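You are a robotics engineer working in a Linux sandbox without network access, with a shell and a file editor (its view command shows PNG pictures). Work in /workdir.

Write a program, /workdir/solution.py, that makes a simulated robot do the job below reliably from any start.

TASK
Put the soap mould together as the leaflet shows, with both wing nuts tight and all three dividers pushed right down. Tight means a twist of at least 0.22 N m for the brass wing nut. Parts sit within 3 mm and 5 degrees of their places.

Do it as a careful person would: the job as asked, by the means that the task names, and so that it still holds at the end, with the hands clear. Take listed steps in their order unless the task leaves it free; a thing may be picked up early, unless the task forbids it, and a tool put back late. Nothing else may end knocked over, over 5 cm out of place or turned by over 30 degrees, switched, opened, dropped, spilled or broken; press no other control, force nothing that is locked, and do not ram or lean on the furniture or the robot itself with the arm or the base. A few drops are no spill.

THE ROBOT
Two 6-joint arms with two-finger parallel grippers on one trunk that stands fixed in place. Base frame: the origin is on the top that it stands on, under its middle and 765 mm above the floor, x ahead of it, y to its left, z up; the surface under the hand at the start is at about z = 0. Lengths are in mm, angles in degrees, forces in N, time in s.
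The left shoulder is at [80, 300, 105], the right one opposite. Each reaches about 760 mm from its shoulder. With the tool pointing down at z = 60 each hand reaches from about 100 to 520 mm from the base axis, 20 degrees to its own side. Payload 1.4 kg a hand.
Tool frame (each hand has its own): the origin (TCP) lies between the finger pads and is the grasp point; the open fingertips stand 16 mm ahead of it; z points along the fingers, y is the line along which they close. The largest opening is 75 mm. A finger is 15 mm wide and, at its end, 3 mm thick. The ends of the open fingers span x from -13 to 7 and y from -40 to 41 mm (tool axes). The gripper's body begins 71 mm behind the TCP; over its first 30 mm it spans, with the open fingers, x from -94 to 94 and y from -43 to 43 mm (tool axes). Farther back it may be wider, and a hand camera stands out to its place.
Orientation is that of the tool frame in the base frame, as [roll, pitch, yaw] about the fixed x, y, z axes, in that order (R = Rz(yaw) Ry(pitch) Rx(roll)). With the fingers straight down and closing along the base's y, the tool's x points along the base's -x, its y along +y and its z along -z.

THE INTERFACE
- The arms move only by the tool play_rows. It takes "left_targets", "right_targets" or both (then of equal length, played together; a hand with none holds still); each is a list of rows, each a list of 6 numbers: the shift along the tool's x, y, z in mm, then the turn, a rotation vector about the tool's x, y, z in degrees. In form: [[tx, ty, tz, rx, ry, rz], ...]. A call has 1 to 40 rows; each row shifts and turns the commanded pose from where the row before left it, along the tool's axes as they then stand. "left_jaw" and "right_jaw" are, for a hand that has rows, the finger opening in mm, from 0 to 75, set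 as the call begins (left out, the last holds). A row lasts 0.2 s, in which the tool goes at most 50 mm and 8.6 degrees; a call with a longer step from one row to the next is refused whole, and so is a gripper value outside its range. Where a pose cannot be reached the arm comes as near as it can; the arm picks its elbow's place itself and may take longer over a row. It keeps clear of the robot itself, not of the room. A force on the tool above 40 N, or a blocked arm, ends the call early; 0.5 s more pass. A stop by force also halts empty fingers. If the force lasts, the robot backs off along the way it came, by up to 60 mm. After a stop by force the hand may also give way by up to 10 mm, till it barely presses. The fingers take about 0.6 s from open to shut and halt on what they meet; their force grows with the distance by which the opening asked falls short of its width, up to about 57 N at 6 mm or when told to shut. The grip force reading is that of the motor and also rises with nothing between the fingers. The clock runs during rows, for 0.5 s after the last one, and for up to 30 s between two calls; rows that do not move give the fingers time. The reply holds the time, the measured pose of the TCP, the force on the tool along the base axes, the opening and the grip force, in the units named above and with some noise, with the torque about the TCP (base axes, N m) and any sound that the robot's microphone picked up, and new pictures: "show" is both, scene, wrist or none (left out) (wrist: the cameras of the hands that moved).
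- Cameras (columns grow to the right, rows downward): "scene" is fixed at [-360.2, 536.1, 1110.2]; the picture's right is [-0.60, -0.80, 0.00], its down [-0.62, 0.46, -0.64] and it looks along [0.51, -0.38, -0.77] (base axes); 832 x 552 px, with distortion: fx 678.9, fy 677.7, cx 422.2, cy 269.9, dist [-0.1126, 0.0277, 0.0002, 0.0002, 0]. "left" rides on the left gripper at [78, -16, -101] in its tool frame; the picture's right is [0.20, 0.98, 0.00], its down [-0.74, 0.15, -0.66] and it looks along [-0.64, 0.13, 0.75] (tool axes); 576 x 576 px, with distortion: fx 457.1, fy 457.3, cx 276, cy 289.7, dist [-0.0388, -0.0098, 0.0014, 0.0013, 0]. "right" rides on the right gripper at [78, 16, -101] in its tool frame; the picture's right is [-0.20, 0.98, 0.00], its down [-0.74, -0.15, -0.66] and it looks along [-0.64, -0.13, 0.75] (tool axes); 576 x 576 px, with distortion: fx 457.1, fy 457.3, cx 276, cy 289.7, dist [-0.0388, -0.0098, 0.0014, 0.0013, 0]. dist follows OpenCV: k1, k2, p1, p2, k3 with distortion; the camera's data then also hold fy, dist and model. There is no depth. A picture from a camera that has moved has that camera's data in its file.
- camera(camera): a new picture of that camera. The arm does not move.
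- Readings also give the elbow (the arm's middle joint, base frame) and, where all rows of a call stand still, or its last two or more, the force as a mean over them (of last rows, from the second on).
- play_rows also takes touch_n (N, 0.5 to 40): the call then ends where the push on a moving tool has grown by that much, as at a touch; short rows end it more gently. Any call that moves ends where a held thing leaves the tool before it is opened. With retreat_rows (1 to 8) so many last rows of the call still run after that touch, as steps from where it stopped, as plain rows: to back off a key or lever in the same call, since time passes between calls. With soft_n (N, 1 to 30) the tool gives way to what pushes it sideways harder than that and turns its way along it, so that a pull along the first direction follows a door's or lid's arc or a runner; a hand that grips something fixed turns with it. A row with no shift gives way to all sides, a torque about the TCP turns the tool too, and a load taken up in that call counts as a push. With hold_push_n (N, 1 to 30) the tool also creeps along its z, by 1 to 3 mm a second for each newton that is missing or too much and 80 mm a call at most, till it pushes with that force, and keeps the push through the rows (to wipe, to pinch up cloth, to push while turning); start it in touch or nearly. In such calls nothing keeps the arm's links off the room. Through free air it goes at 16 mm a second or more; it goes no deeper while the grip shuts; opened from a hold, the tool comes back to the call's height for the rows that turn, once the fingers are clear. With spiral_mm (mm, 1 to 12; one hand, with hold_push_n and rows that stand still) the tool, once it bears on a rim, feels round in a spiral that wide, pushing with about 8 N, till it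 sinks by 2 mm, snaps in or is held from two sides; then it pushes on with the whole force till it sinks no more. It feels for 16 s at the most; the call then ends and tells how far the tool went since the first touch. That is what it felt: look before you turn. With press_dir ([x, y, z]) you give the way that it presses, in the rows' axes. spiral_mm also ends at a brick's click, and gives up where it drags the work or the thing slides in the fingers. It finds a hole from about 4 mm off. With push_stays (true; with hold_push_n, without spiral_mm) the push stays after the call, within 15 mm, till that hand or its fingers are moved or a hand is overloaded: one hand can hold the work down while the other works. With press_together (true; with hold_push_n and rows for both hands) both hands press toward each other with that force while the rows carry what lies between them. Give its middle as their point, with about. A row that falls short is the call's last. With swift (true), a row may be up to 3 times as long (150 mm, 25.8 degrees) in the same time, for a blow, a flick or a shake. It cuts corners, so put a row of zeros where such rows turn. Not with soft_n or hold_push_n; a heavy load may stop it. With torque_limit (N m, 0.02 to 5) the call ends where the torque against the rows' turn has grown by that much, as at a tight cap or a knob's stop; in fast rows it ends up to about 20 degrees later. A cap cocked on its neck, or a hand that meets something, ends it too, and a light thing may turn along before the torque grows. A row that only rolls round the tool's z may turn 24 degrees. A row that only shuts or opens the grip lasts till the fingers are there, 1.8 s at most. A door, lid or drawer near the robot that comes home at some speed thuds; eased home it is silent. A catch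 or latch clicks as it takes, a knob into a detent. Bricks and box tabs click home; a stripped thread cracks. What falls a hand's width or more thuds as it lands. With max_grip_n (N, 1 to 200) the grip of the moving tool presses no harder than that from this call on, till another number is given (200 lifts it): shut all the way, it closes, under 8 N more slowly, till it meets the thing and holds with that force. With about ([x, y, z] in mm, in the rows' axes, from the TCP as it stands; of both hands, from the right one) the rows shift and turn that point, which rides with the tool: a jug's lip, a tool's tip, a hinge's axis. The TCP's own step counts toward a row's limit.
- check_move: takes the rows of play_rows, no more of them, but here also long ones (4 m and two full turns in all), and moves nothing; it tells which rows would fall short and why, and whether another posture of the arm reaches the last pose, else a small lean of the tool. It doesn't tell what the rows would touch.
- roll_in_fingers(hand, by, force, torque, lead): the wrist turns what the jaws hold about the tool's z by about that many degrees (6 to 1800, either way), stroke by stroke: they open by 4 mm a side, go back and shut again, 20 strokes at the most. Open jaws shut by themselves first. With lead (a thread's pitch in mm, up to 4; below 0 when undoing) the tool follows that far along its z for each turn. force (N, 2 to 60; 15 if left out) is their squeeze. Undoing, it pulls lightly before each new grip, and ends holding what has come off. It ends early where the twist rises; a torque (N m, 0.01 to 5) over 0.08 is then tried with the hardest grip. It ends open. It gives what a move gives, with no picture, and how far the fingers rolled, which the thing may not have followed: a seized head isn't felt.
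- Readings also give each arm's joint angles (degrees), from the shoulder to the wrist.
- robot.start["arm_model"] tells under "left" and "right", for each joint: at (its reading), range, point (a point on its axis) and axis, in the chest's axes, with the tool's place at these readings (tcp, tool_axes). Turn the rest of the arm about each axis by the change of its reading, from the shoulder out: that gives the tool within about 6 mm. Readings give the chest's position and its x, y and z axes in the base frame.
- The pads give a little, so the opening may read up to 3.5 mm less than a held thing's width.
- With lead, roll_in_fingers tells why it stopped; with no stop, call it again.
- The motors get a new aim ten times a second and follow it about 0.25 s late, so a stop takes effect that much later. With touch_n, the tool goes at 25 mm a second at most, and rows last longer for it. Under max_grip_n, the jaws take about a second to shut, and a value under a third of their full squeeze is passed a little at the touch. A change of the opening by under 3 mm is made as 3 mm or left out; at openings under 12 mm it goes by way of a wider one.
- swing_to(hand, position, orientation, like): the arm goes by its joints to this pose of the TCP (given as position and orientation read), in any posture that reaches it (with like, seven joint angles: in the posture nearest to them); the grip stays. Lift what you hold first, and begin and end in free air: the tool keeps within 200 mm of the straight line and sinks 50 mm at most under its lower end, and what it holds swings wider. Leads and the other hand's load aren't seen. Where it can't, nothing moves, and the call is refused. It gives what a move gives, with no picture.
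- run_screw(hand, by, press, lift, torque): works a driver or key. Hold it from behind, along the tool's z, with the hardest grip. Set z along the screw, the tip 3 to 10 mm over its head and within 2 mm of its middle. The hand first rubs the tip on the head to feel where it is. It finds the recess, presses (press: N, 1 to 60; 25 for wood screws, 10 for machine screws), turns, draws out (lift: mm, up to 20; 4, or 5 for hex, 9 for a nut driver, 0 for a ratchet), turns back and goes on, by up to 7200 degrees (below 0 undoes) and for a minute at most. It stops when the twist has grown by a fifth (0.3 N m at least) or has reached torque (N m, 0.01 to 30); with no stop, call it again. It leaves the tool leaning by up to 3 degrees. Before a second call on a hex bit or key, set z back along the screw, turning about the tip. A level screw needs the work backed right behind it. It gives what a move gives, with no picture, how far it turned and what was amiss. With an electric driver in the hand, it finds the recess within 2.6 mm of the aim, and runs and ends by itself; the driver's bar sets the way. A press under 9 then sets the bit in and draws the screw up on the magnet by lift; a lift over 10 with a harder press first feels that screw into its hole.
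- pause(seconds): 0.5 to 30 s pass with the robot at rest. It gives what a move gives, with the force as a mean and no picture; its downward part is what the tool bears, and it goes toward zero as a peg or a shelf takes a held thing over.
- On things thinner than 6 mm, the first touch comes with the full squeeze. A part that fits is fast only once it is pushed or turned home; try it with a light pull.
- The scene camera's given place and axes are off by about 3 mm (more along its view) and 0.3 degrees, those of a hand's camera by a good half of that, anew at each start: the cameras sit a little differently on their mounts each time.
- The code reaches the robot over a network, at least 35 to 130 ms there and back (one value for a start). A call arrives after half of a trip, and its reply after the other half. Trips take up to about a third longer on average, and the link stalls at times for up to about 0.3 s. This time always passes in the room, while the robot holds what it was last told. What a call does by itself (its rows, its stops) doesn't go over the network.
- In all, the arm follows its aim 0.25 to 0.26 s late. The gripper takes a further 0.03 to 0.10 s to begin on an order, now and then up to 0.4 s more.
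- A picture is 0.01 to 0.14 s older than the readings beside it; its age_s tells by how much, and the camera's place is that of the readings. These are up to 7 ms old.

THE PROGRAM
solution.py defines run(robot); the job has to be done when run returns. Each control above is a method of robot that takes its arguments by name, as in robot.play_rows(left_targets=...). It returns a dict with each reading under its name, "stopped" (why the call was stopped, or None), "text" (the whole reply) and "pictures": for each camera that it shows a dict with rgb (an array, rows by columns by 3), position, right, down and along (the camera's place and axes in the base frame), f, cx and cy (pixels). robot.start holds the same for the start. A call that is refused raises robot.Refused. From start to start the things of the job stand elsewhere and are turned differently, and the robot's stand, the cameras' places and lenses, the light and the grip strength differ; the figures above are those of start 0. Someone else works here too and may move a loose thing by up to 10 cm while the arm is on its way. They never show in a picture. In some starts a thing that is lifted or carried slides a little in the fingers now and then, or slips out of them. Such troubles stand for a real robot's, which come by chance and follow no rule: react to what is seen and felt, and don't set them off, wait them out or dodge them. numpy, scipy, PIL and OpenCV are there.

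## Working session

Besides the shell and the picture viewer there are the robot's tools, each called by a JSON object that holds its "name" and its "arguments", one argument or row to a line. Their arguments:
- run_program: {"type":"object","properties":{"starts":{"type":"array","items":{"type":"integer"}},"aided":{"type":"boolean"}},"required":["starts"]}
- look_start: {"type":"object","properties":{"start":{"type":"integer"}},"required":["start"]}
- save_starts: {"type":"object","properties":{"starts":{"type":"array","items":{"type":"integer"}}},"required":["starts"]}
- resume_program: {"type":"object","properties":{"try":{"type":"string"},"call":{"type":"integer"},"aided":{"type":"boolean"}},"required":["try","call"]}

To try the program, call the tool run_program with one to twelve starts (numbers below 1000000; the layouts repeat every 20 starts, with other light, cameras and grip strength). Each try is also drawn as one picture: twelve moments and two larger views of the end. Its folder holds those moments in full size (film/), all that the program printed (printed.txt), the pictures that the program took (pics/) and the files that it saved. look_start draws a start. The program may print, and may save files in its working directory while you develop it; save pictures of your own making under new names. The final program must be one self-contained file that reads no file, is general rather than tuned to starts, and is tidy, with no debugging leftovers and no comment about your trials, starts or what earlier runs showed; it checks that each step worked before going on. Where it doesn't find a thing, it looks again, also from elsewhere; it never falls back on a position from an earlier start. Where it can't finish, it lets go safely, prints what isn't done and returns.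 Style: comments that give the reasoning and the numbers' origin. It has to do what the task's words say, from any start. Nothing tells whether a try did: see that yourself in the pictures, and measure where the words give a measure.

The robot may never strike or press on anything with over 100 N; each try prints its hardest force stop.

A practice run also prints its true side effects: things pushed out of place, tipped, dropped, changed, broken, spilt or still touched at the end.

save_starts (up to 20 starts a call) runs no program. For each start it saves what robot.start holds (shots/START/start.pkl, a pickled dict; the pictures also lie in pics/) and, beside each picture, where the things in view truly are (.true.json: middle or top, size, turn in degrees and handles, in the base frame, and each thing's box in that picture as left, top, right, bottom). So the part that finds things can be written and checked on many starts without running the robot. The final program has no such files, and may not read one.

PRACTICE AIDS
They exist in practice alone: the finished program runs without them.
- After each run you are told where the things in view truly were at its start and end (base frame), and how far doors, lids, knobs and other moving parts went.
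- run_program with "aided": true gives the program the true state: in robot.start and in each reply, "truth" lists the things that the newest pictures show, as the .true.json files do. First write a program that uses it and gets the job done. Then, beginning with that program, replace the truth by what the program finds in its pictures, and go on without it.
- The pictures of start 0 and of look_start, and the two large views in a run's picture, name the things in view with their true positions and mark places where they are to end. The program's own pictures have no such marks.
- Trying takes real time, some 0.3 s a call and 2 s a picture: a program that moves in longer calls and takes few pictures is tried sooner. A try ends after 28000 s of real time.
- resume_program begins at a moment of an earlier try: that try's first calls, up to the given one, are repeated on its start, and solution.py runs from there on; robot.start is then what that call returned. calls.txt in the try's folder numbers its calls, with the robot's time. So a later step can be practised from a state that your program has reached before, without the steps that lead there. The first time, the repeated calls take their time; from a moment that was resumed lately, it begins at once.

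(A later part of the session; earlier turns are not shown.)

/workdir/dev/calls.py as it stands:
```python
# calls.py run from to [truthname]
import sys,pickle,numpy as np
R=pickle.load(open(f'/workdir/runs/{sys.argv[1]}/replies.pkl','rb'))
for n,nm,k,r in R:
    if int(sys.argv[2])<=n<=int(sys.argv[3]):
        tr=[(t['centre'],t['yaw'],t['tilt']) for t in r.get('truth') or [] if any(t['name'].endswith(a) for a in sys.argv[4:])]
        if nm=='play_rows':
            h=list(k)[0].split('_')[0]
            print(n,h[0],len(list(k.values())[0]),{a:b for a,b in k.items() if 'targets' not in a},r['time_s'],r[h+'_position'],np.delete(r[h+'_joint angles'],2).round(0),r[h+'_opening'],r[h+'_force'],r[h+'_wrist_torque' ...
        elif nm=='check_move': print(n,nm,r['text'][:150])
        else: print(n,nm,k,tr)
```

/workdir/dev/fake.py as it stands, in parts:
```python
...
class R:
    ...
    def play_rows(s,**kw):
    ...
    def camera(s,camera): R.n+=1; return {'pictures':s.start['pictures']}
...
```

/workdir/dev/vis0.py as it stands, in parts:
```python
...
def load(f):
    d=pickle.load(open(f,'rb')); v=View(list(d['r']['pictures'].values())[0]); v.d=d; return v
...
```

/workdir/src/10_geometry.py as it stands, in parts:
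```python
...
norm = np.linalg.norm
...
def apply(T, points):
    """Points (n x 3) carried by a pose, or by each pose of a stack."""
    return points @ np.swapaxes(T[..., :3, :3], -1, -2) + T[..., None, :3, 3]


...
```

```bash
cd /workdir && grep -v "CHECKPOINT\|  move " runs/029_start19/log.txt | cut -c1-170 | awk '$1>=708 && $1<=790' | head -60; python3 dev/calls.py 029_start19 700 800 "long soap divider" | grep camera | cut -c1-220
```

```text
708 1094s     see right 1.1/0.21 ba:51/0.53 le:75/0.73 si:44/0.82 si:33/0.75 en:46/0.63 en:46/0.64 *lo:44/0.79 nu:18/0.52 nu:42/0.64
708 1094s hover [0.6 -1.5 68.9 0.2 -0.8 -0.1] in hand [7.5 -0.2 63.0 0.2 -170.5 -0.3]
713 1098s     see right 0.2/0.03 ba:52/0.57 le:75/0.73 si:44/0.80 si:17/0.72 en:46/0.64 en:36/0.67 *lo:44/0.79 nu:17/0.49 nu:42/0.62
713 1098s   down? [-0.3 0.2 48.0 -0.1 0.3 -0.1] 48.44 0.23
714 1101s   down? [-0.1 0.6 35.0 -0.2 0.2 -0.1] 35.30 0.00
715 1102s   down? [-0.4 -0.1 21.7 -0.2 0.2 -0.1] 22.00 0.00
716 1104s   down? [-0.4 0.2 8.4 -0.1 0.1 -0.1] 8.56 0.00
720 1107s     see left 0.2/0.08 ba:19/0.77 ri:50/0.73 si:25/0.84 si:13/0.88 en:31/0.65 *lo:37/0.67 nu:14/0.57
721 1107s     see right 0.1/0.01 ba:52/0.57 le:75/0.73 si:44/0.75 si:17/0.73 en:46/0.63 en:34/0.71 *lo:44/0.67 nu:22/0.56 nu:42/0.64
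721 1107s seated long [-0.3 0.1 0.9 0.0 -0.1 -0.0] 0
721 1107s press long left 0.74 [0.3 -0.0 20.9 0.2 -0.0 180.0]
725 1111s     see left 0.8/0.24 ba:20/0.68 ri:67/0.58 si:27/0.78 si:31/0.79 en:38/0.63 *lo:47/0.74 sh:12/0.87
728 1116s    press [286.0 80.2 109.5] [3.7 -4.1 1.1] 7.00
729 1117s    press [286.9 79.7 105.4] [2.1 -2.3 5.2] 7.00
730 1118s    press [287.5 80.5 103.8] [-2.6 -2.0 17.5] 6.17
731 1119s    press [287.0 81.2 99.7] [-4.6 -1.9 24.4] 3.87
732 1120s    press [286.6 82.1 97.9] [-8.5 0.6 28.3] 2.57
733 1122s STOPPED stopped in row 3 (left hand): the force on the tool passed its limit at 42 N (the readings are from after the stop); the commanded pose is now the measu
733 1122s    pressed [288.9 81.4 104.3] [-4.5 0.1 14.7]
739 1126s     see left 0.4/0.10 ba:29/0.75 ri:63/0.57 si:30/0.75 si:13/0.87 en:48/0.63 *lo:59/0.81 nu:11/0.57
739 1126s measured long 0 True [0.5 0.1 20.0 0.0 0.0 180.0]
739 1126s carry short right 15.01 True [15.7 0.0 63.6 0.0 140.0 0.0] [291.4 112.2 20.2 0.2 0.1 -6.7]
746 1137s     see right 1.5/0.16 ri:23/0.81 *sh:17/0.84
748 1139s     see right 1.0/0.13 ri:35/0.72 *sh:28/0.84
753 1144s gripped [0.2 -0.1 0.1 0.1 -0.2 0.0] 3.00 tilt 40.24 sink 0.28 -0.15
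755 1146s     see right 0.2/0.03 ri:22/0.81 *sh:28/0.88
755 1146s held 41.31 False True [17.9 -0.0 70.9 -0.0 148.3 -0.0] [278.5 32.0 169.8 70.0 58.5 -31.5]
761 1152s     see right 1.2/0.31 ba:48/0.75 le:54/0.82 si:26/0.69 si:30/0.82 en:30/0.69 en:46/0.66 lo:39/0.70 *sh:28/0.87 nu:59/0.63
764 1156s     see left 0.5/0.27 sh:17/0.83 *sh:24/0.78
766 1159s     see left 0.4/0.11 sh:21/0.83 *sh:31/0.83
768 1160s     see left 0.7/0.05 sh:18/0.86 *sh:34/0.78
770 1163s gripped [0.6 -0.6 1.2 0.1 0.2 0.1] 3.00 tilt 72.61 sink -36.05 -0.81
773 1167s     see left 0.1/0.01 sh:13/0.93 *sh:26/0.84
773 1167s held 22.66 False True [-20.4 0.1 5.4 -0.0 20.6 -0.2] [288.2 33.9 171.5 87.3 34.4 -28.4]
782 1180s     see left 0.4/0.13 ri:19/0.58 sh:22/0.89 *sh:26/0.80 nu:42/0.61
785 1185s     see right 0.8/0.66 le:9/0.75 si:29/0.78 en:31/0.65 lo:21/0.64 *sh:23/0.76 nu:23/0.52
787 1187s     see right 0.7/0.31 si:22/0.73 en:31/0.72 lo:29/0.66 *sh:24/0.77 nu:25/0.49 nu:10/0.70
789 1189s     see right 0.4/0.04 si:21/0.70 en:31/0.65 lo:34/0.70 *sh:26/0.79 nu:28/0.51 nu:9/0.75
703 camera {'camera': 'left'} [([280.0, 76.0, 123.0], -97.0, 1)]
708 camera {'camera': 'right'} [([280.0, 76.0, 122.0], -97.0, 1)]
713 camera {'camera': 'right'} [([282.0, 76.0, 101.0], -97.0, 0)]
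720 camera {'camera': 'left'} [([282.0, 77.0, 54.0], -97.0, 0)]
721 camera {'camera': 'right'} [([282.0, 77.0, 54.0], -97.0, 0)]
725 camera {'camera': 'left'} [([282.0, 77.0, 54.0], -97.0, 0)]
739 camera {'camera': 'left'} [([282.0, 77.0, 54.0], -97.0, 0)]
746 camera {'camera': 'right'} [([282.0, 77.0, 54.0], -97.0, 0)]
748 camera {'camera': 'right'} [([282.0, 77.0, 54.0], -97.0, 0)]
755 camera {'camera': 'right'} [([282.0, 77.0, 54.0], -97.0, 0)]
761 camera {'camera': 'right'} [([282.0, 77.0, 54.0], -97.0, 0)]
764 camera {'camera': 'left'} [([282.0, 77.0, 54.0], -97.0, 0)]
766 camera {'camera': 'left'} [([282.0, 77.0, 54.0], -97.0, 0)]
768 camera {'camera': 'left'} [([282.0, 77.0, 54.0], -97.0, 0)]
773 camera {'camera': 'left'} [([282.0, 77.0, 54.0], -97.0, 0)]
782 camera {'camera': 'left'} [([282.0, 77.0, 54.0], -97.0, 0)]
785 camera {'camera': 'right'} [([282.0, 77.0, 54.0], -97.0, 0)]
787 camera {'camera': 'right'} [([282.0, 77.0, 54.0], -97.0, 0)]
789 camera {'camera': 'right'} [([282.0, 77.0, 54.0], -97.0, 0)]
794 camera {'camera': 'right'} [([282.0, 77.0, 54.0], -97.0, 0)]
```

```bash
cd /workdir && grep -v "CHECKPOINT\|  move " runs/029_start7/log.txt | sed -E 's/ (ba|le|ri|si|en|nu):[0-9./]+//g' | cut -c1-130 | awk '$1>=540 && $1<=665' | head -70; python3 dev/calls.py 029_start7 540 960 "short soap divider" | grep camera | cut -d' ' -f1,5- | uniq -f1 | cut -c1-220
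```

```text
541 797s     see right 1.2/0.19 lo:41/0.77 *sh:27/0.82
545 802s     see left 0.5/0.24 lo:33/0.71 sh:18/0.88 *sh:40/0.79
545 802s hover [-1.7 4.1 79.1 0.1 0.4 0.1] in hand [13.0 -0.0 69.7 0.0 -145.1 0.0]
549 807s     see left 0.1/0.05 lo:14/0.61 sh:18/0.88 *sh:28/0.83
549 807s   down? [0.3 -0.7 44.6 -0.4 -0.0 -0.1] 44.56 -0.19
553 811s     see left 0.0/0.02 lo:12/0.51 sh:18/0.88 *sh:19/0.86
553 811s   down? [1.0 0.1 23.8 0.0 -0.1 0.2] 23.91 -0.02
554 813s   down? [1.2 -1.0 9.3 0.2 -0.3 0.2] 9.47 0.00
558 817s     see right 0.4/0.11 lo:44/0.67 *sh:15/0.84
559 817s     see left 0.1/0.01 lo:27/0.66 sh:17/0.89 *sh:15/0.74
559 817s seated short [2.0 -0.8 0.3 -0.5 -0.5 0.3] 0
559 817s press short left 0.78 [30.7 -2.0 20.3 -0.4 -0.4 -90.0]
566 829s     see left 1.0/0.42 lo:36/0.79 *sh:27/0.75
569 834s    press [333.5 98.3 108.6] [-1.1 0.0 0.2] 7.00
570 835s    press [331.9 97.4 105.2] [2.6 0.2 8.0] 7.00
571 836s    press [331.5 96.9 103.7] [0.3 5.3 20.4] 5.20
572 837s    press [331.2 96.9 100.3] [-1.2 7.7 23.3] 4.23
573 838s    press [329.8 97.3 97.9] [-0.1 8.6 28.2] 2.60
574 840s    pressed [329.7 97.2 97.4] [-0.5 10.5 33.0]
580 845s     see left 0.3/0.12 lo:42/0.87 *sh:34/0.58
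580 845s measured short 1 True [31.0 -0.4 20.0 -0.0 -0.0 -90.0]
580 845s carry short right 5.09 True [16.6 0.0 67.2 -0.0 -170.0 -0.0] [309.7 35.3 19.8 0.2 -0.1 175.6]
585 848s     see right 0.5/0.21 *sh:25/0.81
587 849s     see right 0.2/0.03 *sh:26/0.83
590 853s gripped [0.8 1.0 -0.3 -0.1 0.3 -0.1] 3.10 tilt 10.06 sink -0.16 1.30
592 855s     see right 0.2/0.07 *sh:21/0.74
592 855s held 4.03 True False [16.2 -0.0 67.3 -0.1 -169.8 -0.1] [309.7 35.3 19.8 0.2 -0.1 175.6]
601 865s     see right 0.8/0.20 lo:42/0.83 *sh:22/0.86 sh:29/0.54
605 869s     see left 0.5/0.18 lo:36/0.63 *sh:42/0.81 sh:21/0.59
605 869s hover [3.0 -0.1 81.9 -0.1 -0.3 0.0] in hand [4.0 0.1 68.4 0.2 169.7 0.0]
609 874s     see left 0.1/0.07 lo:30/0.69 *sh:36/0.77 sh:21/0.61
609 874s   down? [-0.7 1.4 46.0 -0.0 -0.0 -0.1] 45.96 0.03
613 878s     see left 0.0/0.03 lo:26/0.74 *sh:23/0.72 sh:21/0.62
613 878s   down? [-0.5 -0.0 26.2 -0.1 -0.0 -0.0] 26.25 0.05
614 880s   down? [0.7 -0.8 11.2 -0.2 -0.1 0.2] 11.28 0.00
618 884s     see right 0.7/0.12 lo:42/0.84 *sh:20/0.89 sh:31/0.49
619 884s     see left 0.0/0.01 lo:34/0.67 *sh:17/0.66 sh:21/0.62
619 884s seated short [0.3 0.7 0.5 0.1 -0.7 0.1] 0
619 884s press short left 0.77 [-31.5 0.3 20.5 0.6 -0.6 90.0]
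626 896s     see left 0.7/0.16 lo:44/0.68 *sh:25/0.68 sh:23/0.51
628 899s    press [288.8 35.9 109.5] [0.0 -1.0 2.4] 7.00
629 900s    press [288.5 35.6 105.2] [1.8 -1.4 10.3] 7.00
630 902s    press [287.7 35.1 104.2] [-0.6 1.4 19.3] 5.57
631 903s    press [286.7 34.7 100.3] [-0.4 4.1 24.4] 3.87
632 904s    press [285.7 35.6 98.0] [-0.8 5.2 28.2] 2.60
633 905s    pressed [285.8 35.8 97.5] [-0.8 4.9 34.5]
639 910s     see left 0.5/0.12 lo:41/0.73 *sh:32/0.53 sh:33/0.54
639 910s measured short 0 False [-31.3 0.2 21.2 -0.8 0.8 90.0]
639 910s press short left 0.80 [-31.3 0.2 21.2 -0.8 0.8 90.0]
643 912s     see left 0.8/0.07 lo:32/0.74 *sh:32/0.34 sh:31/0.55
643 912s TROUBLE the short isn't where it was
647 914s     see left 1.3/0.22 lo:41/0.72 *sh:32/0.46 sh:37/0.51
647 914s press short left 0.81 [-31.4 0.3 21.3 -0.8 0.8 90.0]
651 921s     see left 1.5/0.14 lo:36/0.85 *sh:25/0.28 sh:19/0.50
651 921s TROUBLE the short isn't where it was
655 922s     see left 0.9/0.19 lo:36/0.85 *sh:37/0.20 sh:22/0.41
659 929s     see left 1.1/0.18 lo:40/0.75 *sh:32/0.47 sh:34/0.60
659 929s press short left 0.81 [-31.4 0.2 21.3 -0.8 0.9 90.1]
663 931s     see left 0.3/0.13 lo:32/0.74 *sh:32/0.35 sh:31/0.62
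663 931s TROUBLE the short isn't where it was
541 [([257.0, -290.0, 42.0], -3.0, 0), ([310.0, 100.0, 133.0], -4.0, 1)]
549 [([257.0, -290.0, 42.0], -3.0, 0), ([311.0, 95.0, 98.0], -4.0, 1)]
553 [([257.0, -290.0, 42.0], -3.0, 0), ([312.0, 96.0, 77.0], -4.0, 0)]
558 [([257.0, -290.0, 42.0], -3.0, 0), ([312.0, 95.0, 54.0], -4.0, 0)]
580 [([257.0, -290.0, 42.0], -3.0, 0), ([312.0, 95.0, 54.0], -6.0, 0)]
592 [([259.0, -291.0, 80.0], -3.0, 0), ([312.0, 95.0, 54.0], -6.0, 0)]
601 [([304.0, 33.0, 135.0], 176.0, 0), ([312.0, 95.0, 54.0], -6.0, 0)]
609 [([307.0, 32.0, 99.0], 176.0, 0), ([312.0, 95.0, 54.0], -6.0, 0)]
613 [([307.0, 33.0, 80.0], 176.0, 0), ([312.0, 95.0, 54.0], -6.0, 0)]
618 [([306.0, 33.0, 54.0], 176.0, 0), ([312.0, 95.0, 54.0], -6.0, 0)]
639 [([306.0, 33.0, 54.0], 178.0, 0), ([312.0, 95.0, 54.0], -6.0, 0)]
818 [([307.0, 33.0, 54.0], 177.0, 0), ([312.0, 95.0, 54.0], -6.0, 0)]
847 [([307.0, 33.0, 54.0], 177.0, 0), ([312.0, 95.0, 54.0], -11.0, 0)]
```

```bash
cd /workdir && grep -h "seated \(short\|long\)" runs/029_start*/log.txt | awk '{printf "%s:%s/%s ", substr($4,1,1),$7,$10}'; echo; grep -v "CHECKPOINT\|  move \|  see " runs/029_start19/log.txt | cut -c1-150 | awk '$1>=790 && $1<=1060' | head -70; python3 dev/calls.py 029_start19 790 1700 "long soap divider" "short soap divider" | grep camera | cut -d' ' -f1,5- | sed 's/(\[224.0, -276.0, 42.0\], -5.0, 0), //' | uniq -f1 | cut -c1-220 | head -50
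```

```text
l:1.1/0.1] s:0.5/-0.0] s:0.5/0.3] l:0.5/0.1] s:1.2/-0.2] s:0.5/0.3] s:0.4/0.0] l:0.5/0.2] s:1.3/-0.2] s:0.4/0.0] s:-0.5/-0.2] l:0.5/0.2] s:0.9/0.1] s:0.1/0.0] s:2.1/0.1] l:0.1/0.2] s:0.6/0.2] s:0.2/-0.1] s:0.8/0.0] l:0.6/-0.1] s:0.5/0.2] s:-0.3/-0.1] l:0.4/0.1] s:0.5/0.0] s:0.6/-0.1] l:0.9/-0.0] s:0.8/-0.1] l:0.5/-0.2] s:0.3/0.3] s:0.5/0.1] l:1.4/0.1] s:-0.1/-0.6] s:2.2/-0.4] s:1.8/-0.7] 
791 1192s gripped [0.6 0.3 0.0 -0.1 -0.0 -0.1] 3.00 tilt 73.98 sink -39.83 1.05
794 1195s held 6.09 True False [-20.1 0.0 67.9 173.5 -0.0 47.2] [291.2 112.1 20.1 0.2 0.0 -6.8]
805 1206s hover [-1.4 1.8 82.7 0.4 0.4 -0.5] in hand [-17.0 -0.2 68.5 -173.5 0.1 -47.3]
809 1211s   down? [0.2 -1.3 45.6 -0.1 0.1 0.2] 45.71 0.25
813 1215s   down? [2.3 -0.1 24.4 0.0 -1.7 0.2] 25.73 -1.68
814 1217s   down? [3.2 0.7 11.3 0.5 -1.0 -0.2] 12.11 0.00
818 1221s seated short [2.6 0.8 0.8 0.0 -2.3 -0.1] 0
818 1221s press short left 0.74 [31.5 -2.6 20.8 -1.8 -1.8 -90.0]
828 1235s    press [314.2 111.7 110.2] [-3.0 1.2 -1.5] 7.00
829 1236s    press [314.6 110.7 105.1] [2.5 -0.5 3.3] 7.00
830 1238s    press [314.6 109.8 103.5] [0.8 3.6 16.7] 6.43
831 1239s    press [314.1 109.8 99.6] [0.3 5.2 23.4] 4.20
832 1240s    press [312.8 110.3 97.9] [0.5 7.1 28.7] 2.43
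833 1241s    pressed [312.8 110.2 97.4] [0.2 8.5 33.5]
845 1254s measured short 1 False [31.4 -2.1 20.9 -1.2 -1.2 -90.0]
845 1254s press short left 0.75 [31.4 -2.1 20.9 -1.2 -1.2 -90.0]
849 1256s TROUBLE the short isn't where it was
862 1267s   find? short [292.7 112.3 20.0] [294.6 125.3 52.6] 158.64 1 [19.6 16.9 13.7 12.7 12.7]
868 1280s   find? short [294.6 125.3 52.6] [293.8 123.0 53.1] 155.45 2 [16.1 14.1 13.4 11.6 9.6]
868 1280s found short [292.9 124.1 54.6] 153.25
868 1280s carry short right 23.71 False [27.3 0.0 8.4 0.0 -40.0 0.0] [301.1 -32.1 240.0 19.6 -117.0 -117.0]
876 1298s TROUBLE the short isn't where it was
885 1308s carry short right 22.37 False [18.0 -0.0 5.0 -0.0 -0.0 -180.0] [208.9 -34.0 240.4 -22.6 -117.5 -116.8]
893 1321s TROUBLE the short isn't where it was
902 1332s carry short right 22.37 False [18.0 -0.0 5.0 -0.0 -0.0 -180.0] [208.9 -34.0 240.4 -22.6 -117.5 -116.8]
910 1345s TROUBLE the short isn't where it was
919 1356s carry short right 22.38 False [18.0 -0.0 5.0 -0.0 -0.0 -180.0] [208.9 -34.0 240.4 -22.6 -117.5 -116.8]
927 1369s TROUBLE the short isn't where it was
946 1388s   find? short [293.7 122.8 20.0] [288.7 100.6 53.2] 18.42 1 [11.6 10.6 10.4 8.7 7.8]
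950 1398s   find? short [288.7 100.6 53.2] [290.1 103.2 54.0] 165.88 2 [29.6 29.5 25.8 24.7 23.0]
950 1398s found short [290.1 102.9 54.5] 166.28
950 1398s carry short left 26.35 False [18.0 -0.0 5.0 -0.0 -0.0 -180.0] [206.1 33.1 176.7 64.7 -99.6 87.2]
960 1414s gripped [-0.1 -0.4 -0.2 0.2 -0.1 -0.1] 4.60 tilt 11.06 sink 1.69 4.05
962 1418s MOVED long soap divider [284.0, 79.0, 96.0] -97.00 -> [281.0, 67.0, 83.0] -99.00 19
964 1419s held 23.17 False True [18.2 0.1 5.4 1.1 0.1 180.0] [206.0 33.1 176.9 65.0 -99.8 87.1]
978 1436s gripped [0.1 -0.2 -0.1 -0.2 0.1 -0.3] 3.00 tilt 74.80 sink -32.60 2.06
981 1439s held 6.06 True False [19.4 -0.0 67.3 -0.1 -149.9 -0.2] [291.6 111.9 19.8 0.1 0.0 173.2]
991 1450s hover [-1.6 -0.6 82.3 -0.5 -0.1 -0.6] in hand [-17.1 -0.2 68.9 0.2 150.1 0.2]
992 1452s MOVED long soap divider [282.0, 67.0, 83.0] -99.00 -> [291.0, 66.0, 82.0] -98.00 25
995 1456s MOVED long soap divider [292.0, 66.0, 81.0] -98.00 -> [282.0, 69.0, 51.0] -90.00 91
996 1456s   down? [-3.6 -0.8 54.6 0.0 1.2 0.4] 55.49 0.08
1001 1461s   down? [0.8 0.7 47.0 0.1 0.2 0.2] 47.19 -0.19
1005 1465s   down? [0.1 -0.1 27.8 -0.3 -0.1 -0.3] 27.86 -0.06
1007 1467s   down? [-0.9 -2.0 20.2 -0.6 1.4 -0.0] 21.29 0.16
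1013 1474s   down? [-1.0 -0.5 20.5 -0.1 1.3 0.3] 21.50 0.08
1019 1480s   down? [-1.1 0.5 21.1 0.2 1.5 0.4] 22.21 0.00
1025 1487s   down? [-1.1 -0.2 21.0 0.2 1.0 0.2] 21.79 0.03
1031 1493s   down? [-1.1 -0.3 21.4 -0.5 1.1 0.1] 22.23 0.01
1037 1500s   down? [-1.2 0.6 21.2 0.2 1.5 0.6] 22.34 0.10
1042 1506s   down? [-1.2 0.2 21.2 0.3 1.5 0.4] 22.36 0.02
1047 1512s   down? [-1.2 -0.5 21.0 0.2 1.2 0.3] 21.98 -0.00
1047 1512s TROUBLE the short doesn't go in
1050 1516s held 6.08 True False [19.4 -0.1 68.0 -0.2 -150.1 -0.3] [293.5 111.4 19.8 0.1 0.1 173.2]
1055 1517s hover [-2.4 -0.0 80.7 0.2 0.9 0.0] in hand [-17.0 -0.2 68.5 0.2 150.1 0.4]
1060 1522s   down? [-0.5 1.2 47.3 0.1 -0.3 0.0] 47.54 -0.28
794 [([287.0, -3.0, 167.0], 7.0, 93), ([282.0, 77.0, 54.0], -97.0, 0)]
805 [([285.0, 109.0, 137.0], -7.0, 1), ([282.0, 77.0, 54.0], -97.0, 0)]
809 [([286.0, 106.0, 99.0], -7.0, 0), ([282.0, 77.0, 54.0], -97.0, 0)]
813 [([286.0, 107.0, 79.0], -7.0, 0), ([283.0, 77.0, 54.0], -97.0, 1)]
818 [([286.0, 108.0, 54.0], -7.0, 0), ([283.0, 77.0, 54.0], -97.0, 0)]
839 [([286.0, 108.0, 54.0], -10.0, 1), ([282.0, 76.0, 54.0], -97.0, 0)]
964 [([287.0, 107.0, 134.0], -10.0, 10), ([281.0, 67.0, 83.0], -99.0, 19)]
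969 [([204.0, -4.0, 172.0], -155.0, 79), ([282.0, 67.0, 83.0], -99.0, 20)]
981 [([203.0, -4.0, 172.0], -155.0, 79), ([282.0, 67.0, 83.0], -99.0, 20)]
991 [([288.0, 107.0, 136.0], 173.0, 179), ([282.0, 67.0, 83.0], -99.0, 20)]
996 [([289.0, 108.0, 109.0], 174.0, 179), ([282.0, 69.0, 51.0], -90.0, 91)]
1001 [([285.0, 107.0, 101.0], 173.0, 180), ([282.0, 69.0, 51.0], -90.0, 91)]
1005 [([286.0, 107.0, 82.0], 173.0, 180), ([282.0, 69.0, 51.0], -90.0, 91)]
1007 [([286.0, 109.0, 74.0], 173.0, 178), ([282.0, 69.0, 51.0], -90.0, 90)]
1013 [([286.0, 107.0, 75.0], 174.0, 179), ([282.0, 69.0, 51.0], -90.0, 90)]
1019 [([286.0, 107.0, 75.0], 174.0, 178), ([282.0, 70.0, 51.0], -90.0, 90)]
1025 [([287.0, 107.0, 75.0], 174.0, 179), ([282.0, 70.0, 51.0], -90.0, 91)]
1031 [([287.0, 107.0, 75.0], 173.0, 179), ([282.0, 70.0, 51.0], -90.0, 91)]
1037 [([286.0, 107.0, 75.0], 174.0, 179), ([282.0, 70.0, 51.0], -91.0, 90)]
1042 [([287.0, 107.0, 75.0], 174.0, 179), ([282.0, 70.0, 51.0], -91.0, 90)]
1047 [([287.0, 108.0, 75.0], 174.0, 179), ([282.0, 70.0, 51.0], -91.0, 91)]
1055 [([288.0, 107.0, 134.0], 173.0, 179), ([282.0, 70.0, 51.0], -91.0, 91)]
1060 [([287.0, 106.0, 101.0], 173.0, 180), ([282.0, 70.0, 51.0], -91.0, 91)]
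1065 [([287.0, 107.0, 81.0], 173.0, 180), ([282.0, 70.0, 51.0], -91.0, 91)]
1067 [([287.0, 109.0, 74.0], 173.0, 178), ([282.0, 70.0, 51.0], -91.0, 90)]
1072 [([287.0, 107.0, 75.0], 174.0, 179), ([283.0, 70.0, 51.0], -91.0, 91)]
1077 [([287.0, 105.0, 76.0], 174.0, 179), ([283.0, 70.0, 51.0], -91.0, 90)]
1083 [([287.0, 106.0, 76.0], 174.0, 179), ([283.0, 71.0, 51.0], -91.0, 90)]
1088 [([287.0, 107.0, 76.0], 174.0, 179), ([283.0, 71.0, 51.0], -91.0, 91)]
1094 [([287.0, 106.0, 76.0], 174.0, 179), ([283.0, 71.0, 50.0], -91.0, 91)]
1106 [([287.0, 108.0, 76.0], 174.0, 179), ([283.0, 74.0, 50.0], -92.0, 90)]
1112 [([287.0, 107.0, 76.0], 174.0, 179), ([283.0, 74.0, 50.0], -92.0, 90)]
1131 []
1160 [([285.0, -374.0, 73.0], -156.0, 180), ([283.0, 74.0, 50.0], -92.0, 90)]
1168 [([288.0, 106.0, 136.0], 173.0, 179), ([283.0, 74.0, 50.0], -92.0, 90)]
1172 [([287.0, 107.0, 102.0], 173.0, 180), ([283.0, 74.0, 50.0], -92.0, 90)]
1176 [([286.0, 106.0, 80.0], 173.0, 180), ([283.0, 74.0, 50.0], -92.0, 90)]
1178 [([286.0, 108.0, 76.0], 174.0, 178), ([284.0, 74.0, 50.0], -92.0, 89)]
1184 [([287.0, 107.0, 76.0], 174.0, 179), ([284.0, 74.0, 49.0], -92.0, 90)]
1189 [([287.0, 106.0, 76.0], 174.0, 179), ([284.0, 73.0, 50.0], -93.0, 90)]
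1195 [([287.0, 107.0, 76.0], 174.0, 179), ([284.0, 73.0, 50.0], -93.0, 90)]
1201 [([287.0, 106.0, 76.0], 173.0, 179), ([284.0, 73.0, 50.0], -93.0, 90)]
1206 [([287.0, 107.0, 76.0], 174.0, 179), ([284.0, 73.0, 50.0], -93.0, 90)]
1211 [([287.0, 106.0, 76.0], 174.0, 179), ([284.0, 73.0, 50.0], -93.0, 90)]
1217 [([287.0, 108.0, 75.0], 174.0, 179), ([284.0, 73.0, 49.0], -93.0, 90)]
1223 [([287.0, 107.0, 76.0], 173.0, 179), ([285.0, 74.0, 50.0], -93.0, 90)]
1230 [([203.0, -4.0, 239.0], -157.0, 79), ([285.0, 74.0, 50.0], -93.0, 90)]
1251 [([208.0, -3.0, 236.0], -152.0, 76), ([285.0, 74.0, 50.0], -93.0, 90)]
1273 [([210.0, -1.0, 233.0], -161.0, 81), ([285.0, 74.0, 50.0], -93.0, 90)]
1285 [([209.0, -1.0, 232.0], -161.0, 81), ([285.0, 74.0, 50.0], -93.0, 90)]
```

```bash
cd /workdir && python3 - <<'E'
import pickle,glob
R=pickle.load(open('runs/029_start18/replies.pkl','rb'))
t=[r for n,nm,k,r in R if r.get('truth')][-1]['truth']
print([x for x in t if 'nut' in x['name']][0], [x for x in t if 'base' in x['name']])
for n,nm,k,r in R:
    if r.get('stopped'): print(n,r['stopped'],[ (a,r[a]) for a in r if 'sound' in a or 'micro' in a])
E
for s in 9 10 11 13 14 15 16 18 19 7; do echo "== $s"; grep "stroke\|tight" runs/029_start$s/log.txt | grep -B3 tight | awk '/stroke/{printf "%s:%s/%s/%s ", $1,$4,$7,$NF} /tight/{print $4,$5,$6}'; done; echo 026;  for s in 11 18 12 17; do echo "== $s"; grep "stroke\|tight" runs/026_start$s/log.txt | grep -B6 " tight" | cut -c1-100 | tail -7; done
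```

```text
{'name': 'brass wing nut', 'centre': [300.0, -45.0, 87.0], 'size': [46.0, 18.0, 23.0], 'yaw': 164.0, 'tilt': 0, 'foot_top_z': [76.0, 99.0]} [{'name': 'soap mould base', 'centre': [311.0, 77.0, 46.0], 'size': [280.0, 170.0, 92.0], 'yaw': -95.0, 'tilt': 0, 'foot_top_z': [0.0, 92.0]}]
395 stopped in row 7 (right hand): the torque grew by the amount asked; the commanded pose is now the measured one []
396 stopped in row 3 (right hand): the torque grew by the amount asked; the commanded pose is now the measured one []
507 stopped in row 21 (left hand): the torque grew by the amount asked; the commanded pose is now the measured one []
511 stopped in row 8 (left hand): the torque grew by the amount asked; the commanded pose is now the measured one []
== 9
306:179.30/44.40/0.13 310:20.52/44.70/-0.10 311:1.60/44.70/-0.05 0.02 (-65.73 1.49)
413:179.73/44.40/0.07 416:163.90/44.40/-0.11 420:7.31/44.40/-0.08 0.02 (69.97 0.07)
== 10
394:179.69/44.30/0.14 399:29.69/44.60/-0.13 400:1.29/44.60/-0.09 0.02 (-74.63 1.40)
530:179.40/44.60/0.07 533:124.92/44.60/-0.08 534:0.91/44.60/-0.02 0.02 (94.45 0.00)
== 11
306:180.08/44.30/0.07 309:149.35/44.30/-0.20 313:-0.16/44.30/-0.14 0.02 (150.97 0.00)
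417:187.22/44.50/0.05 420:161.21/44.50/-0.08 424:8.99/44.30/0.01 0.02 (67.84 0.27)
== 13
340:179.63/44.30/0.13 344:15.49/44.40/-0.11 345:1.99/44.40/-0.07 0.02 (-165.87 0.11)
447:179.88/44.50/0.03 450:147.70/44.50/-0.06 454:5.71/44.50/-0.06 0.02 (107.36 0.49)
== 14
306:179.89/44.50/0.08 309:175.38/44.50/-0.12 313:2.16/44.50/-0.07 0.02 (-37.49 0.65)
482:180.56/44.50/0.10 485:163.13/44.50/-0.16 489:0.81/44.50/-0.08 0.02 (90.83 0.00)
== 15
358:179.53/44.60/0.01 362:47.30/44.60/-0.10 363:0.90/44.60/-0.07 0.02 (-98.87 0.04)
466:179.64/44.60/0.03 469:91.70/44.60/-0.08 470:1.50/44.60/-0.09 0.02 (143.97 0.00)
== 16
342:179.44/44.60/0.03 345:134.24/44.60/-0.09 346:1.60/44.60/-0.11 0.02 (-179.71 1.12)
455:180.05/44.60/0.11 458:164.51/44.60/-0.06 462:2.44/44.60/-0.13 0.02 (72.61 0.08)
== 18
391:179.71/44.50/0.09 395:47.66/44.30/-0.10 396:1.50/44.30/-0.05 0.02 (-101.37 1.82)
504:180.27/44.50/0.10 507:153.65/44.50/-0.09 511:14.31/44.30/-0.10 0.02 (56.24 0.00)
== 19
481:181.12/44.50/0.03 484:166.99/44.50/-0.21 488:1.77/44.50/-0.08 0.02 (131.04 0.00)
678:179.60/44.50/0.19 682:12.10/44.50/-0.10 683:1.89/44.50/-0.16 0.02 (-140.24 0.00)
== 7
336:186.73/44.30/0.08 339:172.10/44.30/-0.19 343:2.87/44.60/-0.09 0.02 (-59.10 0.57)
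452:179.86/44.60/0.04 455:160.47/44.60/-0.11 459:0.75/44.60/-0.13 0.02 (73.19 0.00)
026
== 11
510 807s   stroke 8.88 -1.04 -0.03 44.30 [1.2 -0.2 1.8] 0.33
511 808s   stroke 2.38 -1.23 -0.01 44.30 [3.2 -1.4 3.9] 0.38
512 809s   stroke -0.87 -1.06 0.00 44.30 [-0.7 1.0 0.7] 0.33
513 810s   stroke 2.24 -1.05 -0.00 44.30 [0.7 1.4 0.1] 0.37
514 812s   stroke -0.81 -1.52 0.00 44.30 [-0.7 1.7 1.0] 0.35
515 813s   stroke -0.21 -1.38 0.00 44.30 [4.7 -1.8 3.2] 0.44
518 818s tight 0.34 (123.46 0.00)
== 18
444 686s   stroke 87.69 -0.06 -0.30 44.30 [-1.4 0.6 0.3] -0.09
445 688s   stroke 17.27 -0.53 -0.06 44.30 [2.4 -0.9 3.7] 0.26
446 689s   stroke 14.33 -0.51 -0.05 44.30 [2.9 -2.7 5.4] 0.37
447 690s   stroke 0.50 -0.57 -0.00 44.30 [4.1 -1.9 5.0] 0.35
448 691s   stroke 2.43 -0.51 -0.01 44.30 [1.7 -2.3 4.4] 0.45
449 692s   stroke -1.34 -0.40 0.00 44.30 [3.9 -2.3 4.3] 0.51
452 698s tight 0.36 (95.31 0.00)
== 12
462 724s   stroke -0.52 -1.02 0.00 44.50 [4.3 -2.6 5.3] 0.32
463 725s   stroke 5.60 -1.08 -0.02 44.50 [1.1 -2.7 3.3] 0.46
464 726s   stroke -0.80 -1.21 0.00 44.50 [2.6 -0.8 3.8] 0.37
465 728s   stroke -0.28 -1.12 0.00 44.50 [3.9 -2.3 1.4] 0.27
466 729s   stroke 11.98 -1.04 -0.04 44.30 [3.3 -3.2 2.8] 0.51
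467 730s   stroke -1.96 -1.19 0.01 44.20 [2.1 -1.9 3.3] 0.43
470 736s tight 0.33 (50.22 0.01)
== 17
436 705s   stroke 5.58 -0.79 -0.02 44.30 [2.4 -3.4 3.6] 0.34
439 713s   stroke 4.73 -0.18 -0.02 44.60 [-2.9 2.3 2.6] 0.43
440 714s   stroke -1.23 -0.20 0.00 44.60 [-2.5 1.7 2.4] 0.61
454 734s   stroke 1.91 -0.45 -0.01 44.30 [5.6 -1.0 3.8] -0.25
455 736s   stroke 15.10 -1.03 -0.05 44.30 [-3.0 3.3 -0.1] 0.58
456 737s   stroke -2.32 -1.23 0.01 44.30 [-1.7 2.4 1.6] 0.53
459 741s tight 0.36 (-178.11 0.00)
```

```bash
cd /workdir && cat > solution.py <<'E'
import numpy as np
from scipy.spatial.transform import Rotation
def run(robot):
    r=robot.start
    h='left' if 40<r['left_opening']<50 else 'right'
    def rot(r): return Rotation.from_euler('xyz',r[h+'_orientation'],degrees=True)
    R0=rot(r); down=R0.inv().apply([0,0,-1.0])
    def truth():
        p=robot.camera(camera=h); t=p['truth']
        n=min([x for x in t if 'nut' in x['name']],key=lambda x:np.linalg.norm(np.subtract(x['centre'],r[h+'_position'])))
        return n['yaw'],[x['yaw'] for x in t if 'base' in x['name']]
    print('start',r[h+'_wrist_torque'],truth())
    for i in range(16):
        r=robot.play_rows(**{h+'_targets':[[0,0,0,*(2.0*down)]]+[[0]*6]*3},about=[-2.5,0,10])
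        print(2*(i+1),'%.1f'%np.degrees((rot(r)*R0.inv()).as_rotvec()[2]),r[h+'_wrist_torque'][2],r[h+'_opening'],r['stopped'] or '',*truth())
E
```

```text
(no output)
```

{"name": "resume_program", "arguments": {
  "try": "029_start18",
  "call": 396,
  "aided": true
}}

```text
start 18: the program ran to its end; ended at 552 s after 33 calls; force stops 0; side effects: mould nut is still touched; picture: runs/030_start18/film.png
truly, at the start (base frame, mm): soap mould base middle [305.0, 80.0, 46.0], turned -97.0 degrees; soap mould side middle [375.0, 424.0, 38.0], turned -7.0 degrees; soap mould end middle [349.0, -145.0, 36.0], turned -97.0 degrees; short soap divider middle [233.0, -272.0, 42.0], turned -7.0 degrees; soap mould side middle [367.0, 355.0, 38.0], turned -7.0 degrees; soap mould end middle [340.0, -215.0, 36.0], turned -97.0 degrees; short soap divider middle [357.0, -287.0, 42.0], turned -7.0 degrees; long soap divider middle [359.0, 285.0, 42.0], turned -7.0 degrees; brass wing nut middle [160.0, -108.0, 9.0], turned -96.0 degrees; brass wing nut middle [233.0, -166.0, 17.0], turned 101.0 degrees; left soap mould parts board middle [367.0, 355.0, 12.0], turned -97.0 degrees; right soap mould parts board middle [302.0, -202.0, 12.0], turned -97.0 degrees; soap mould leaflet middle [573.0, 48.0, 133.0], turned -96.0 degrees
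truly, at the end (base frame, mm): soap mould base middle [309.0, 77.0, 46.0], turned -95.0 degrees; soap mould side middle [360.0, 72.0, 47.0], turned -95.0 degrees; soap mould end middle [318.0, 189.0, 49.0], turned 85.0 degrees; short soap divider middle [233.0, -272.0, 42.0], turned -7.0 degrees; soap mould side middle [258.0, 81.0, 47.0], turned -95.0 degrees; soap mould end middle [300.0, -35.0, 48.0], turned -95.0 degrees; short soap divider middle [357.0, -287.0, 42.0], turned -7.0 degrees; long soap divider middle [359.0, 285.0, 42.0], turned -7.0 degrees; brass wing nut middle [299.0, -44.0, 87.0], turned 137.0 degrees; brass wing nut middle [233.0, -166.0, 17.0], turned 101.0 degrees; right soap mould parts board middle [302.0, -202.0, 12.0], turned -97.0 degrees; left soap mould parts board middle [367.0, 355.0, 12.0], turned -97.0 degrees; soap mould leaflet middle [573.0, 48.0, 133.0], turned -96.0 degrees
start [0.0, -0.14, -0.01] (165.0, [-94.0])
2 -0.4 0.16 44.3  165.0 [-94.0]
4 -2.1 0.29 44.3  163.0 [-94.0]
6 -4.2 0.29 44.3  161.0 [-94.0]
8 -6.2 0.24 44.3  159.0 [-94.0]
10 -8.1 0.22 44.3  157.0 [-94.0]
12 -10.1 0.29 44.3  155.0 [-94.0]
14 -12.1 0.29 44.3  153.0 [-94.0]
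16 -13.6 0.26 44.3  152.0 [-94.0]
18 -15.5 0.33 44.3  150.0 [-95.0]
20 -17.4 0.32 44.3  148.0 [-95.0]
22 -19.4 0.33 44.3  146.0 [-95.0]
24 -21.4 0.38 44.3  144.0 [-95.0]
26 -23.1 0.34 44.3  143.0 [-95.0]
28 -25.3 0.36 44.3  141.0 [-95.0]
30 -27.3 0.38 44.3  139.0 [-95.0]
32 -29.3 0.4 44.3  137.0 [-95.0]
```

```bash
cd /workdir && sed -i 's/range(16)/range(26)/; s/2.0\*down/4.0*down/; s/print(2\*(i+1)/print(4*(i+1)/; s/r\[h+._opening.\],r\[.stopped.\]/r[h+"_force"],r[h+"_opening"],[r[k] for k in r if "sound" in k or "heard" in k],r["stopped"]/' solution.py; tail -3 solution.py; grep -h "stroke\|TROUBLE\| tight" runs/026_start1[03456]/log.txt | grep -B9 "TROUBLE the \(fingers miss\|nut doesn\|wings\)" | head -40 | cut -c1-110
```

```text
    for i in range(26):
        r=robot.play_rows(**{h+'_targets':[[0,0,0,*(4.0*down)]]+[[0]*6]*3},about=[-2.5,0,10])
        print(4*(i+1),'%.1f'%np.degrees((rot(r)*R0.inv()).as_rotvec()[2]),r[h+'_wrist_torque'][2],r[h+"_force"],r[h+"_opening"],[r[k] for k in r if "sound" in k or "heard" in k],r["stopped"] or '',*truth())
478 738s   stroke 6.16 -0.92 -0.02 44.50 [-1.2 -0.4 2.6] 0.33
479 739s   stroke 2.65 -0.73 -0.01 44.40 [1.2 -1.0 3.1] 0.34
480 741s   stroke 0.89 -0.83 -0.00 44.40 [1.6 -0.4 3.3] 0.33
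481 742s   stroke 2.59 -0.88 -0.01 44.40 [2.5 -0.9 2.7] 0.36
482 743s   stroke -1.06 -0.91 0.00 44.40 [0.9 -1.8 3.3] 0.40
483 744s   stroke -1.86 -1.03 0.01 44.40 [1.9 -2.6 4.7] 0.37
487 752s   stroke -0.09 -0.30 0.00 44.40 [3.7 -1.3 8.7] 0.25
488 753s   stroke 12.90 -0.66 -0.04 43.70 [-1.6 2.2 3.3] 0.31
489 754s   stroke 7.12 -1.82 -0.02 28.70 [-0.8 2.5 0.9] -0.01
489 754s TROUBLE the fingers miss the nut's wings
500 768s   stroke 2.58 -0.11 -0.01 44.50 [4.0 1.5 2.2] -0.29
501 770s   stroke 18.25 -1.34 -0.06 29.60 [0.3 1.7 3.7] 0.00
501 770s TROUBLE the fingers miss the nut's wings
512 784s   stroke 2.07 -0.23 -0.01 44.50 [4.9 -0.2 3.4] -0.23
513 786s   stroke 15.30 -0.70 -0.05 44.50 [-2.7 1.8 3.2] 0.57
514 787s   stroke -2.53 -0.75 0.01 44.50 [-2.3 1.5 3.6] 0.57
515 788s TROUBLE the left arm fell short
525 800s   stroke 2.78 -0.94 0.03 44.40 [-3.2 2.0 -0.3] -0.26
526 802s   stroke 18.32 -1.09 -0.04 28.80 [2.2 0.2 1.6] 0.01
526 802s TROUBLE the fingers miss the nut's wings
537 814s   stroke 2.25 -0.17 -0.01 44.50 [-2.3 2.2 0.2] -0.18
538 816s   stroke 16.81 -0.40 -0.06 43.60 [-0.9 2.3 1.2] 0.30
539 817s   stroke 15.98 -0.02 -0.06 9.60 [0.5 1.1 0.5] -0.47
539 817s TROUBLE the fingers miss the nut's wings
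```

{"name": "resume_program", "arguments": {
  "try": "029_start18",
  "call": 396,
  "aided": true
}}

```text
start 18: the program ran to its end; ended at 567 s after 53 calls; force stops 0; side effects: mould nut is still touched; picture: runs/031_start18/film.png
truly, at the start (base frame, mm): soap mould base middle [305.0, 80.0, 46.0], turned -97.0 degrees; soap mould side middle [375.0, 424.0, 38.0], turned -7.0 degrees; soap mould end middle [349.0, -145.0, 36.0], turned -97.0 degrees; short soap divider middle [233.0, -272.0, 42.0], turned -7.0 degrees; soap mould side middle [367.0, 355.0, 38.0], turned -7.0 degrees; soap mould end middle [340.0, -215.0, 36.0], turned -97.0 degrees; short soap divider middle [357.0, -287.0, 42.0], turned -7.0 degrees; long soap divider middle [359.0, 285.0, 42.0], turned -7.0 degrees; brass wing nut middle [160.0, -108.0, 9.0], turned -96.0 degrees; brass wing nut middle [233.0, -166.0, 17.0], turned 101.0 degrees; left soap mould parts board middle [367.0, 355.0, 12.0], turned -97.0 degrees; right soap mould parts board middle [302.0, -202.0, 12.0], turned -97.0 degrees; soap mould leaflet middle [573.0, 48.0, 133.0], turned -96.0 degrees
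truly, at the end (base frame, mm): soap mould base middle [308.0, 77.0, 46.0], turned -95.0 degrees; soap mould side middle [358.0, 72.0, 47.0], turned -95.0 degrees; soap mould end middle [318.0, 189.0, 48.0], turned 85.0 degrees; short soap divider middle [233.0, -272.0, 42.0], turned -7.0 degrees; soap mould side middle [257.0, 81.0, 47.0], turned -95.0 degrees; soap mould end middle [298.0, -35.0, 48.0], turned -95.0 degrees; short soap divider middle [357.0, -287.0, 42.0], turned -7.0 degrees; long soap divider middle [359.0, 285.0, 42.0], turned -7.0 degrees; brass wing nut middle [297.0, -44.0, 87.0], turned 148.0 degrees; brass wing nut middle [233.0, -166.0, 17.0], turned 101.0 degrees; right soap mould parts board middle [302.0, -202.0, 12.0], turned -97.0 degrees; left soap mould parts board middle [367.0, 355.0, 12.0], turned -97.0 degrees; soap mould leaflet middle [573.0, 48.0, 133.0], turned -96.0 degrees
start [0.0, -0.14, -0.01] (165.0, [-94.0])
4 -2.2 0.26 [-4.7, -3.6, -0.6] 44.3 []  163.0 [-94.0]
8 -6.2 0.31 [-4.1, -3.5, 0.4] 44.3 []  159.0 [-94.0]
12 -9.9 0.28 [-4.7, -3.3, -0.3] 44.3 []  155.0 [-94.0]
16 -13.7 0.33 [-4.2, -2.9, -0.5] 44.3 []  152.0 [-94.0]
20 -17.6 0.33 [-3.6, -2.5, -1.0] 44.3 []  148.0 [-94.0]
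24 -21.0 0.38 [0.9, 1.2, 0.4] 44.3 []  144.0 [-94.0]
28 -24.8 0.41 [1.8, 2.3, 0.8] 44.3 []  141.0 [-94.0]
32 -29.1 0.4 [-3.3, -3.7, 1.0] 44.3 []  139.0 [-94.0]
36 -33.0 0.35 [1.4, 1.8, -0.6] 44.1 []  137.0 [-95.0]
40 -37.8 0.31 [-3.2, -2.7, -1.2] 43.9 []  136.0 [-95.0]
44 -44.2 -0.07 [1.6, 0.9, 0.5] 28.6 [] stopped in row 4 (right hand): the held thing left the tool; the commanded pose is now the measured one 143.0 [-95.0]
48 -47.8 -0.05 [1.5, -2.1, 1.9] 27.9 []  143.0 [-95.0]
52 -52.4 0.03 [5.7, 3.8, 4.3] 4.0 []  -165.0 [-95.0]
56 -55.2 0.17 [4.0, 3.0, 3.5] 4.0 []  -168.0 [-95.0]
60 -59.1 0.13 [6.1, 3.5, 4.8] 4.0 []  -171.0 [-95.0]
64 -63.0 0.13 [5.3, 2.6, 4.1] 4.0 []  -175.0 [-95.0]
68 -66.8 0.18 [4.7, 1.6, 3.6] 4.0 []  -179.0 [-95.0]
72 -70.6 0.21 [7.2, 2.0, 5.7] 4.0 []  177.0 [-95.0]
76 -74.4 0.19 [7.0, 1.7, 5.0] 4.0 []  174.0 [-95.0]
80 -78.5 0.2 [5.6, 1.6, 4.8] 4.0 []  170.0 [-95.0]
84 -82.0 0.27 [0.8, -3.9, 0.6] 4.0 []  166.0 [-95.0]
88 -85.9 0.27 [-0.3, -2.2, 0.3] 4.0 []  163.0 [-95.0]
92 -89.9 0.32 [6.3, 0.3, 4.9] 4.0 []  159.0 [-95.0]
96 -93.6 0.35 [5.5, -1.5, 4.4] 4.2 []  155.0 [-95.0]
100 -97.4 0.32 [6.0, -1.1, 4.5] 4.2 []  152.0 [-95.0]
104 -101.3 0.51 [2.9, -7.7, 1.7] 4.2 []  148.0 [-95.0]
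```

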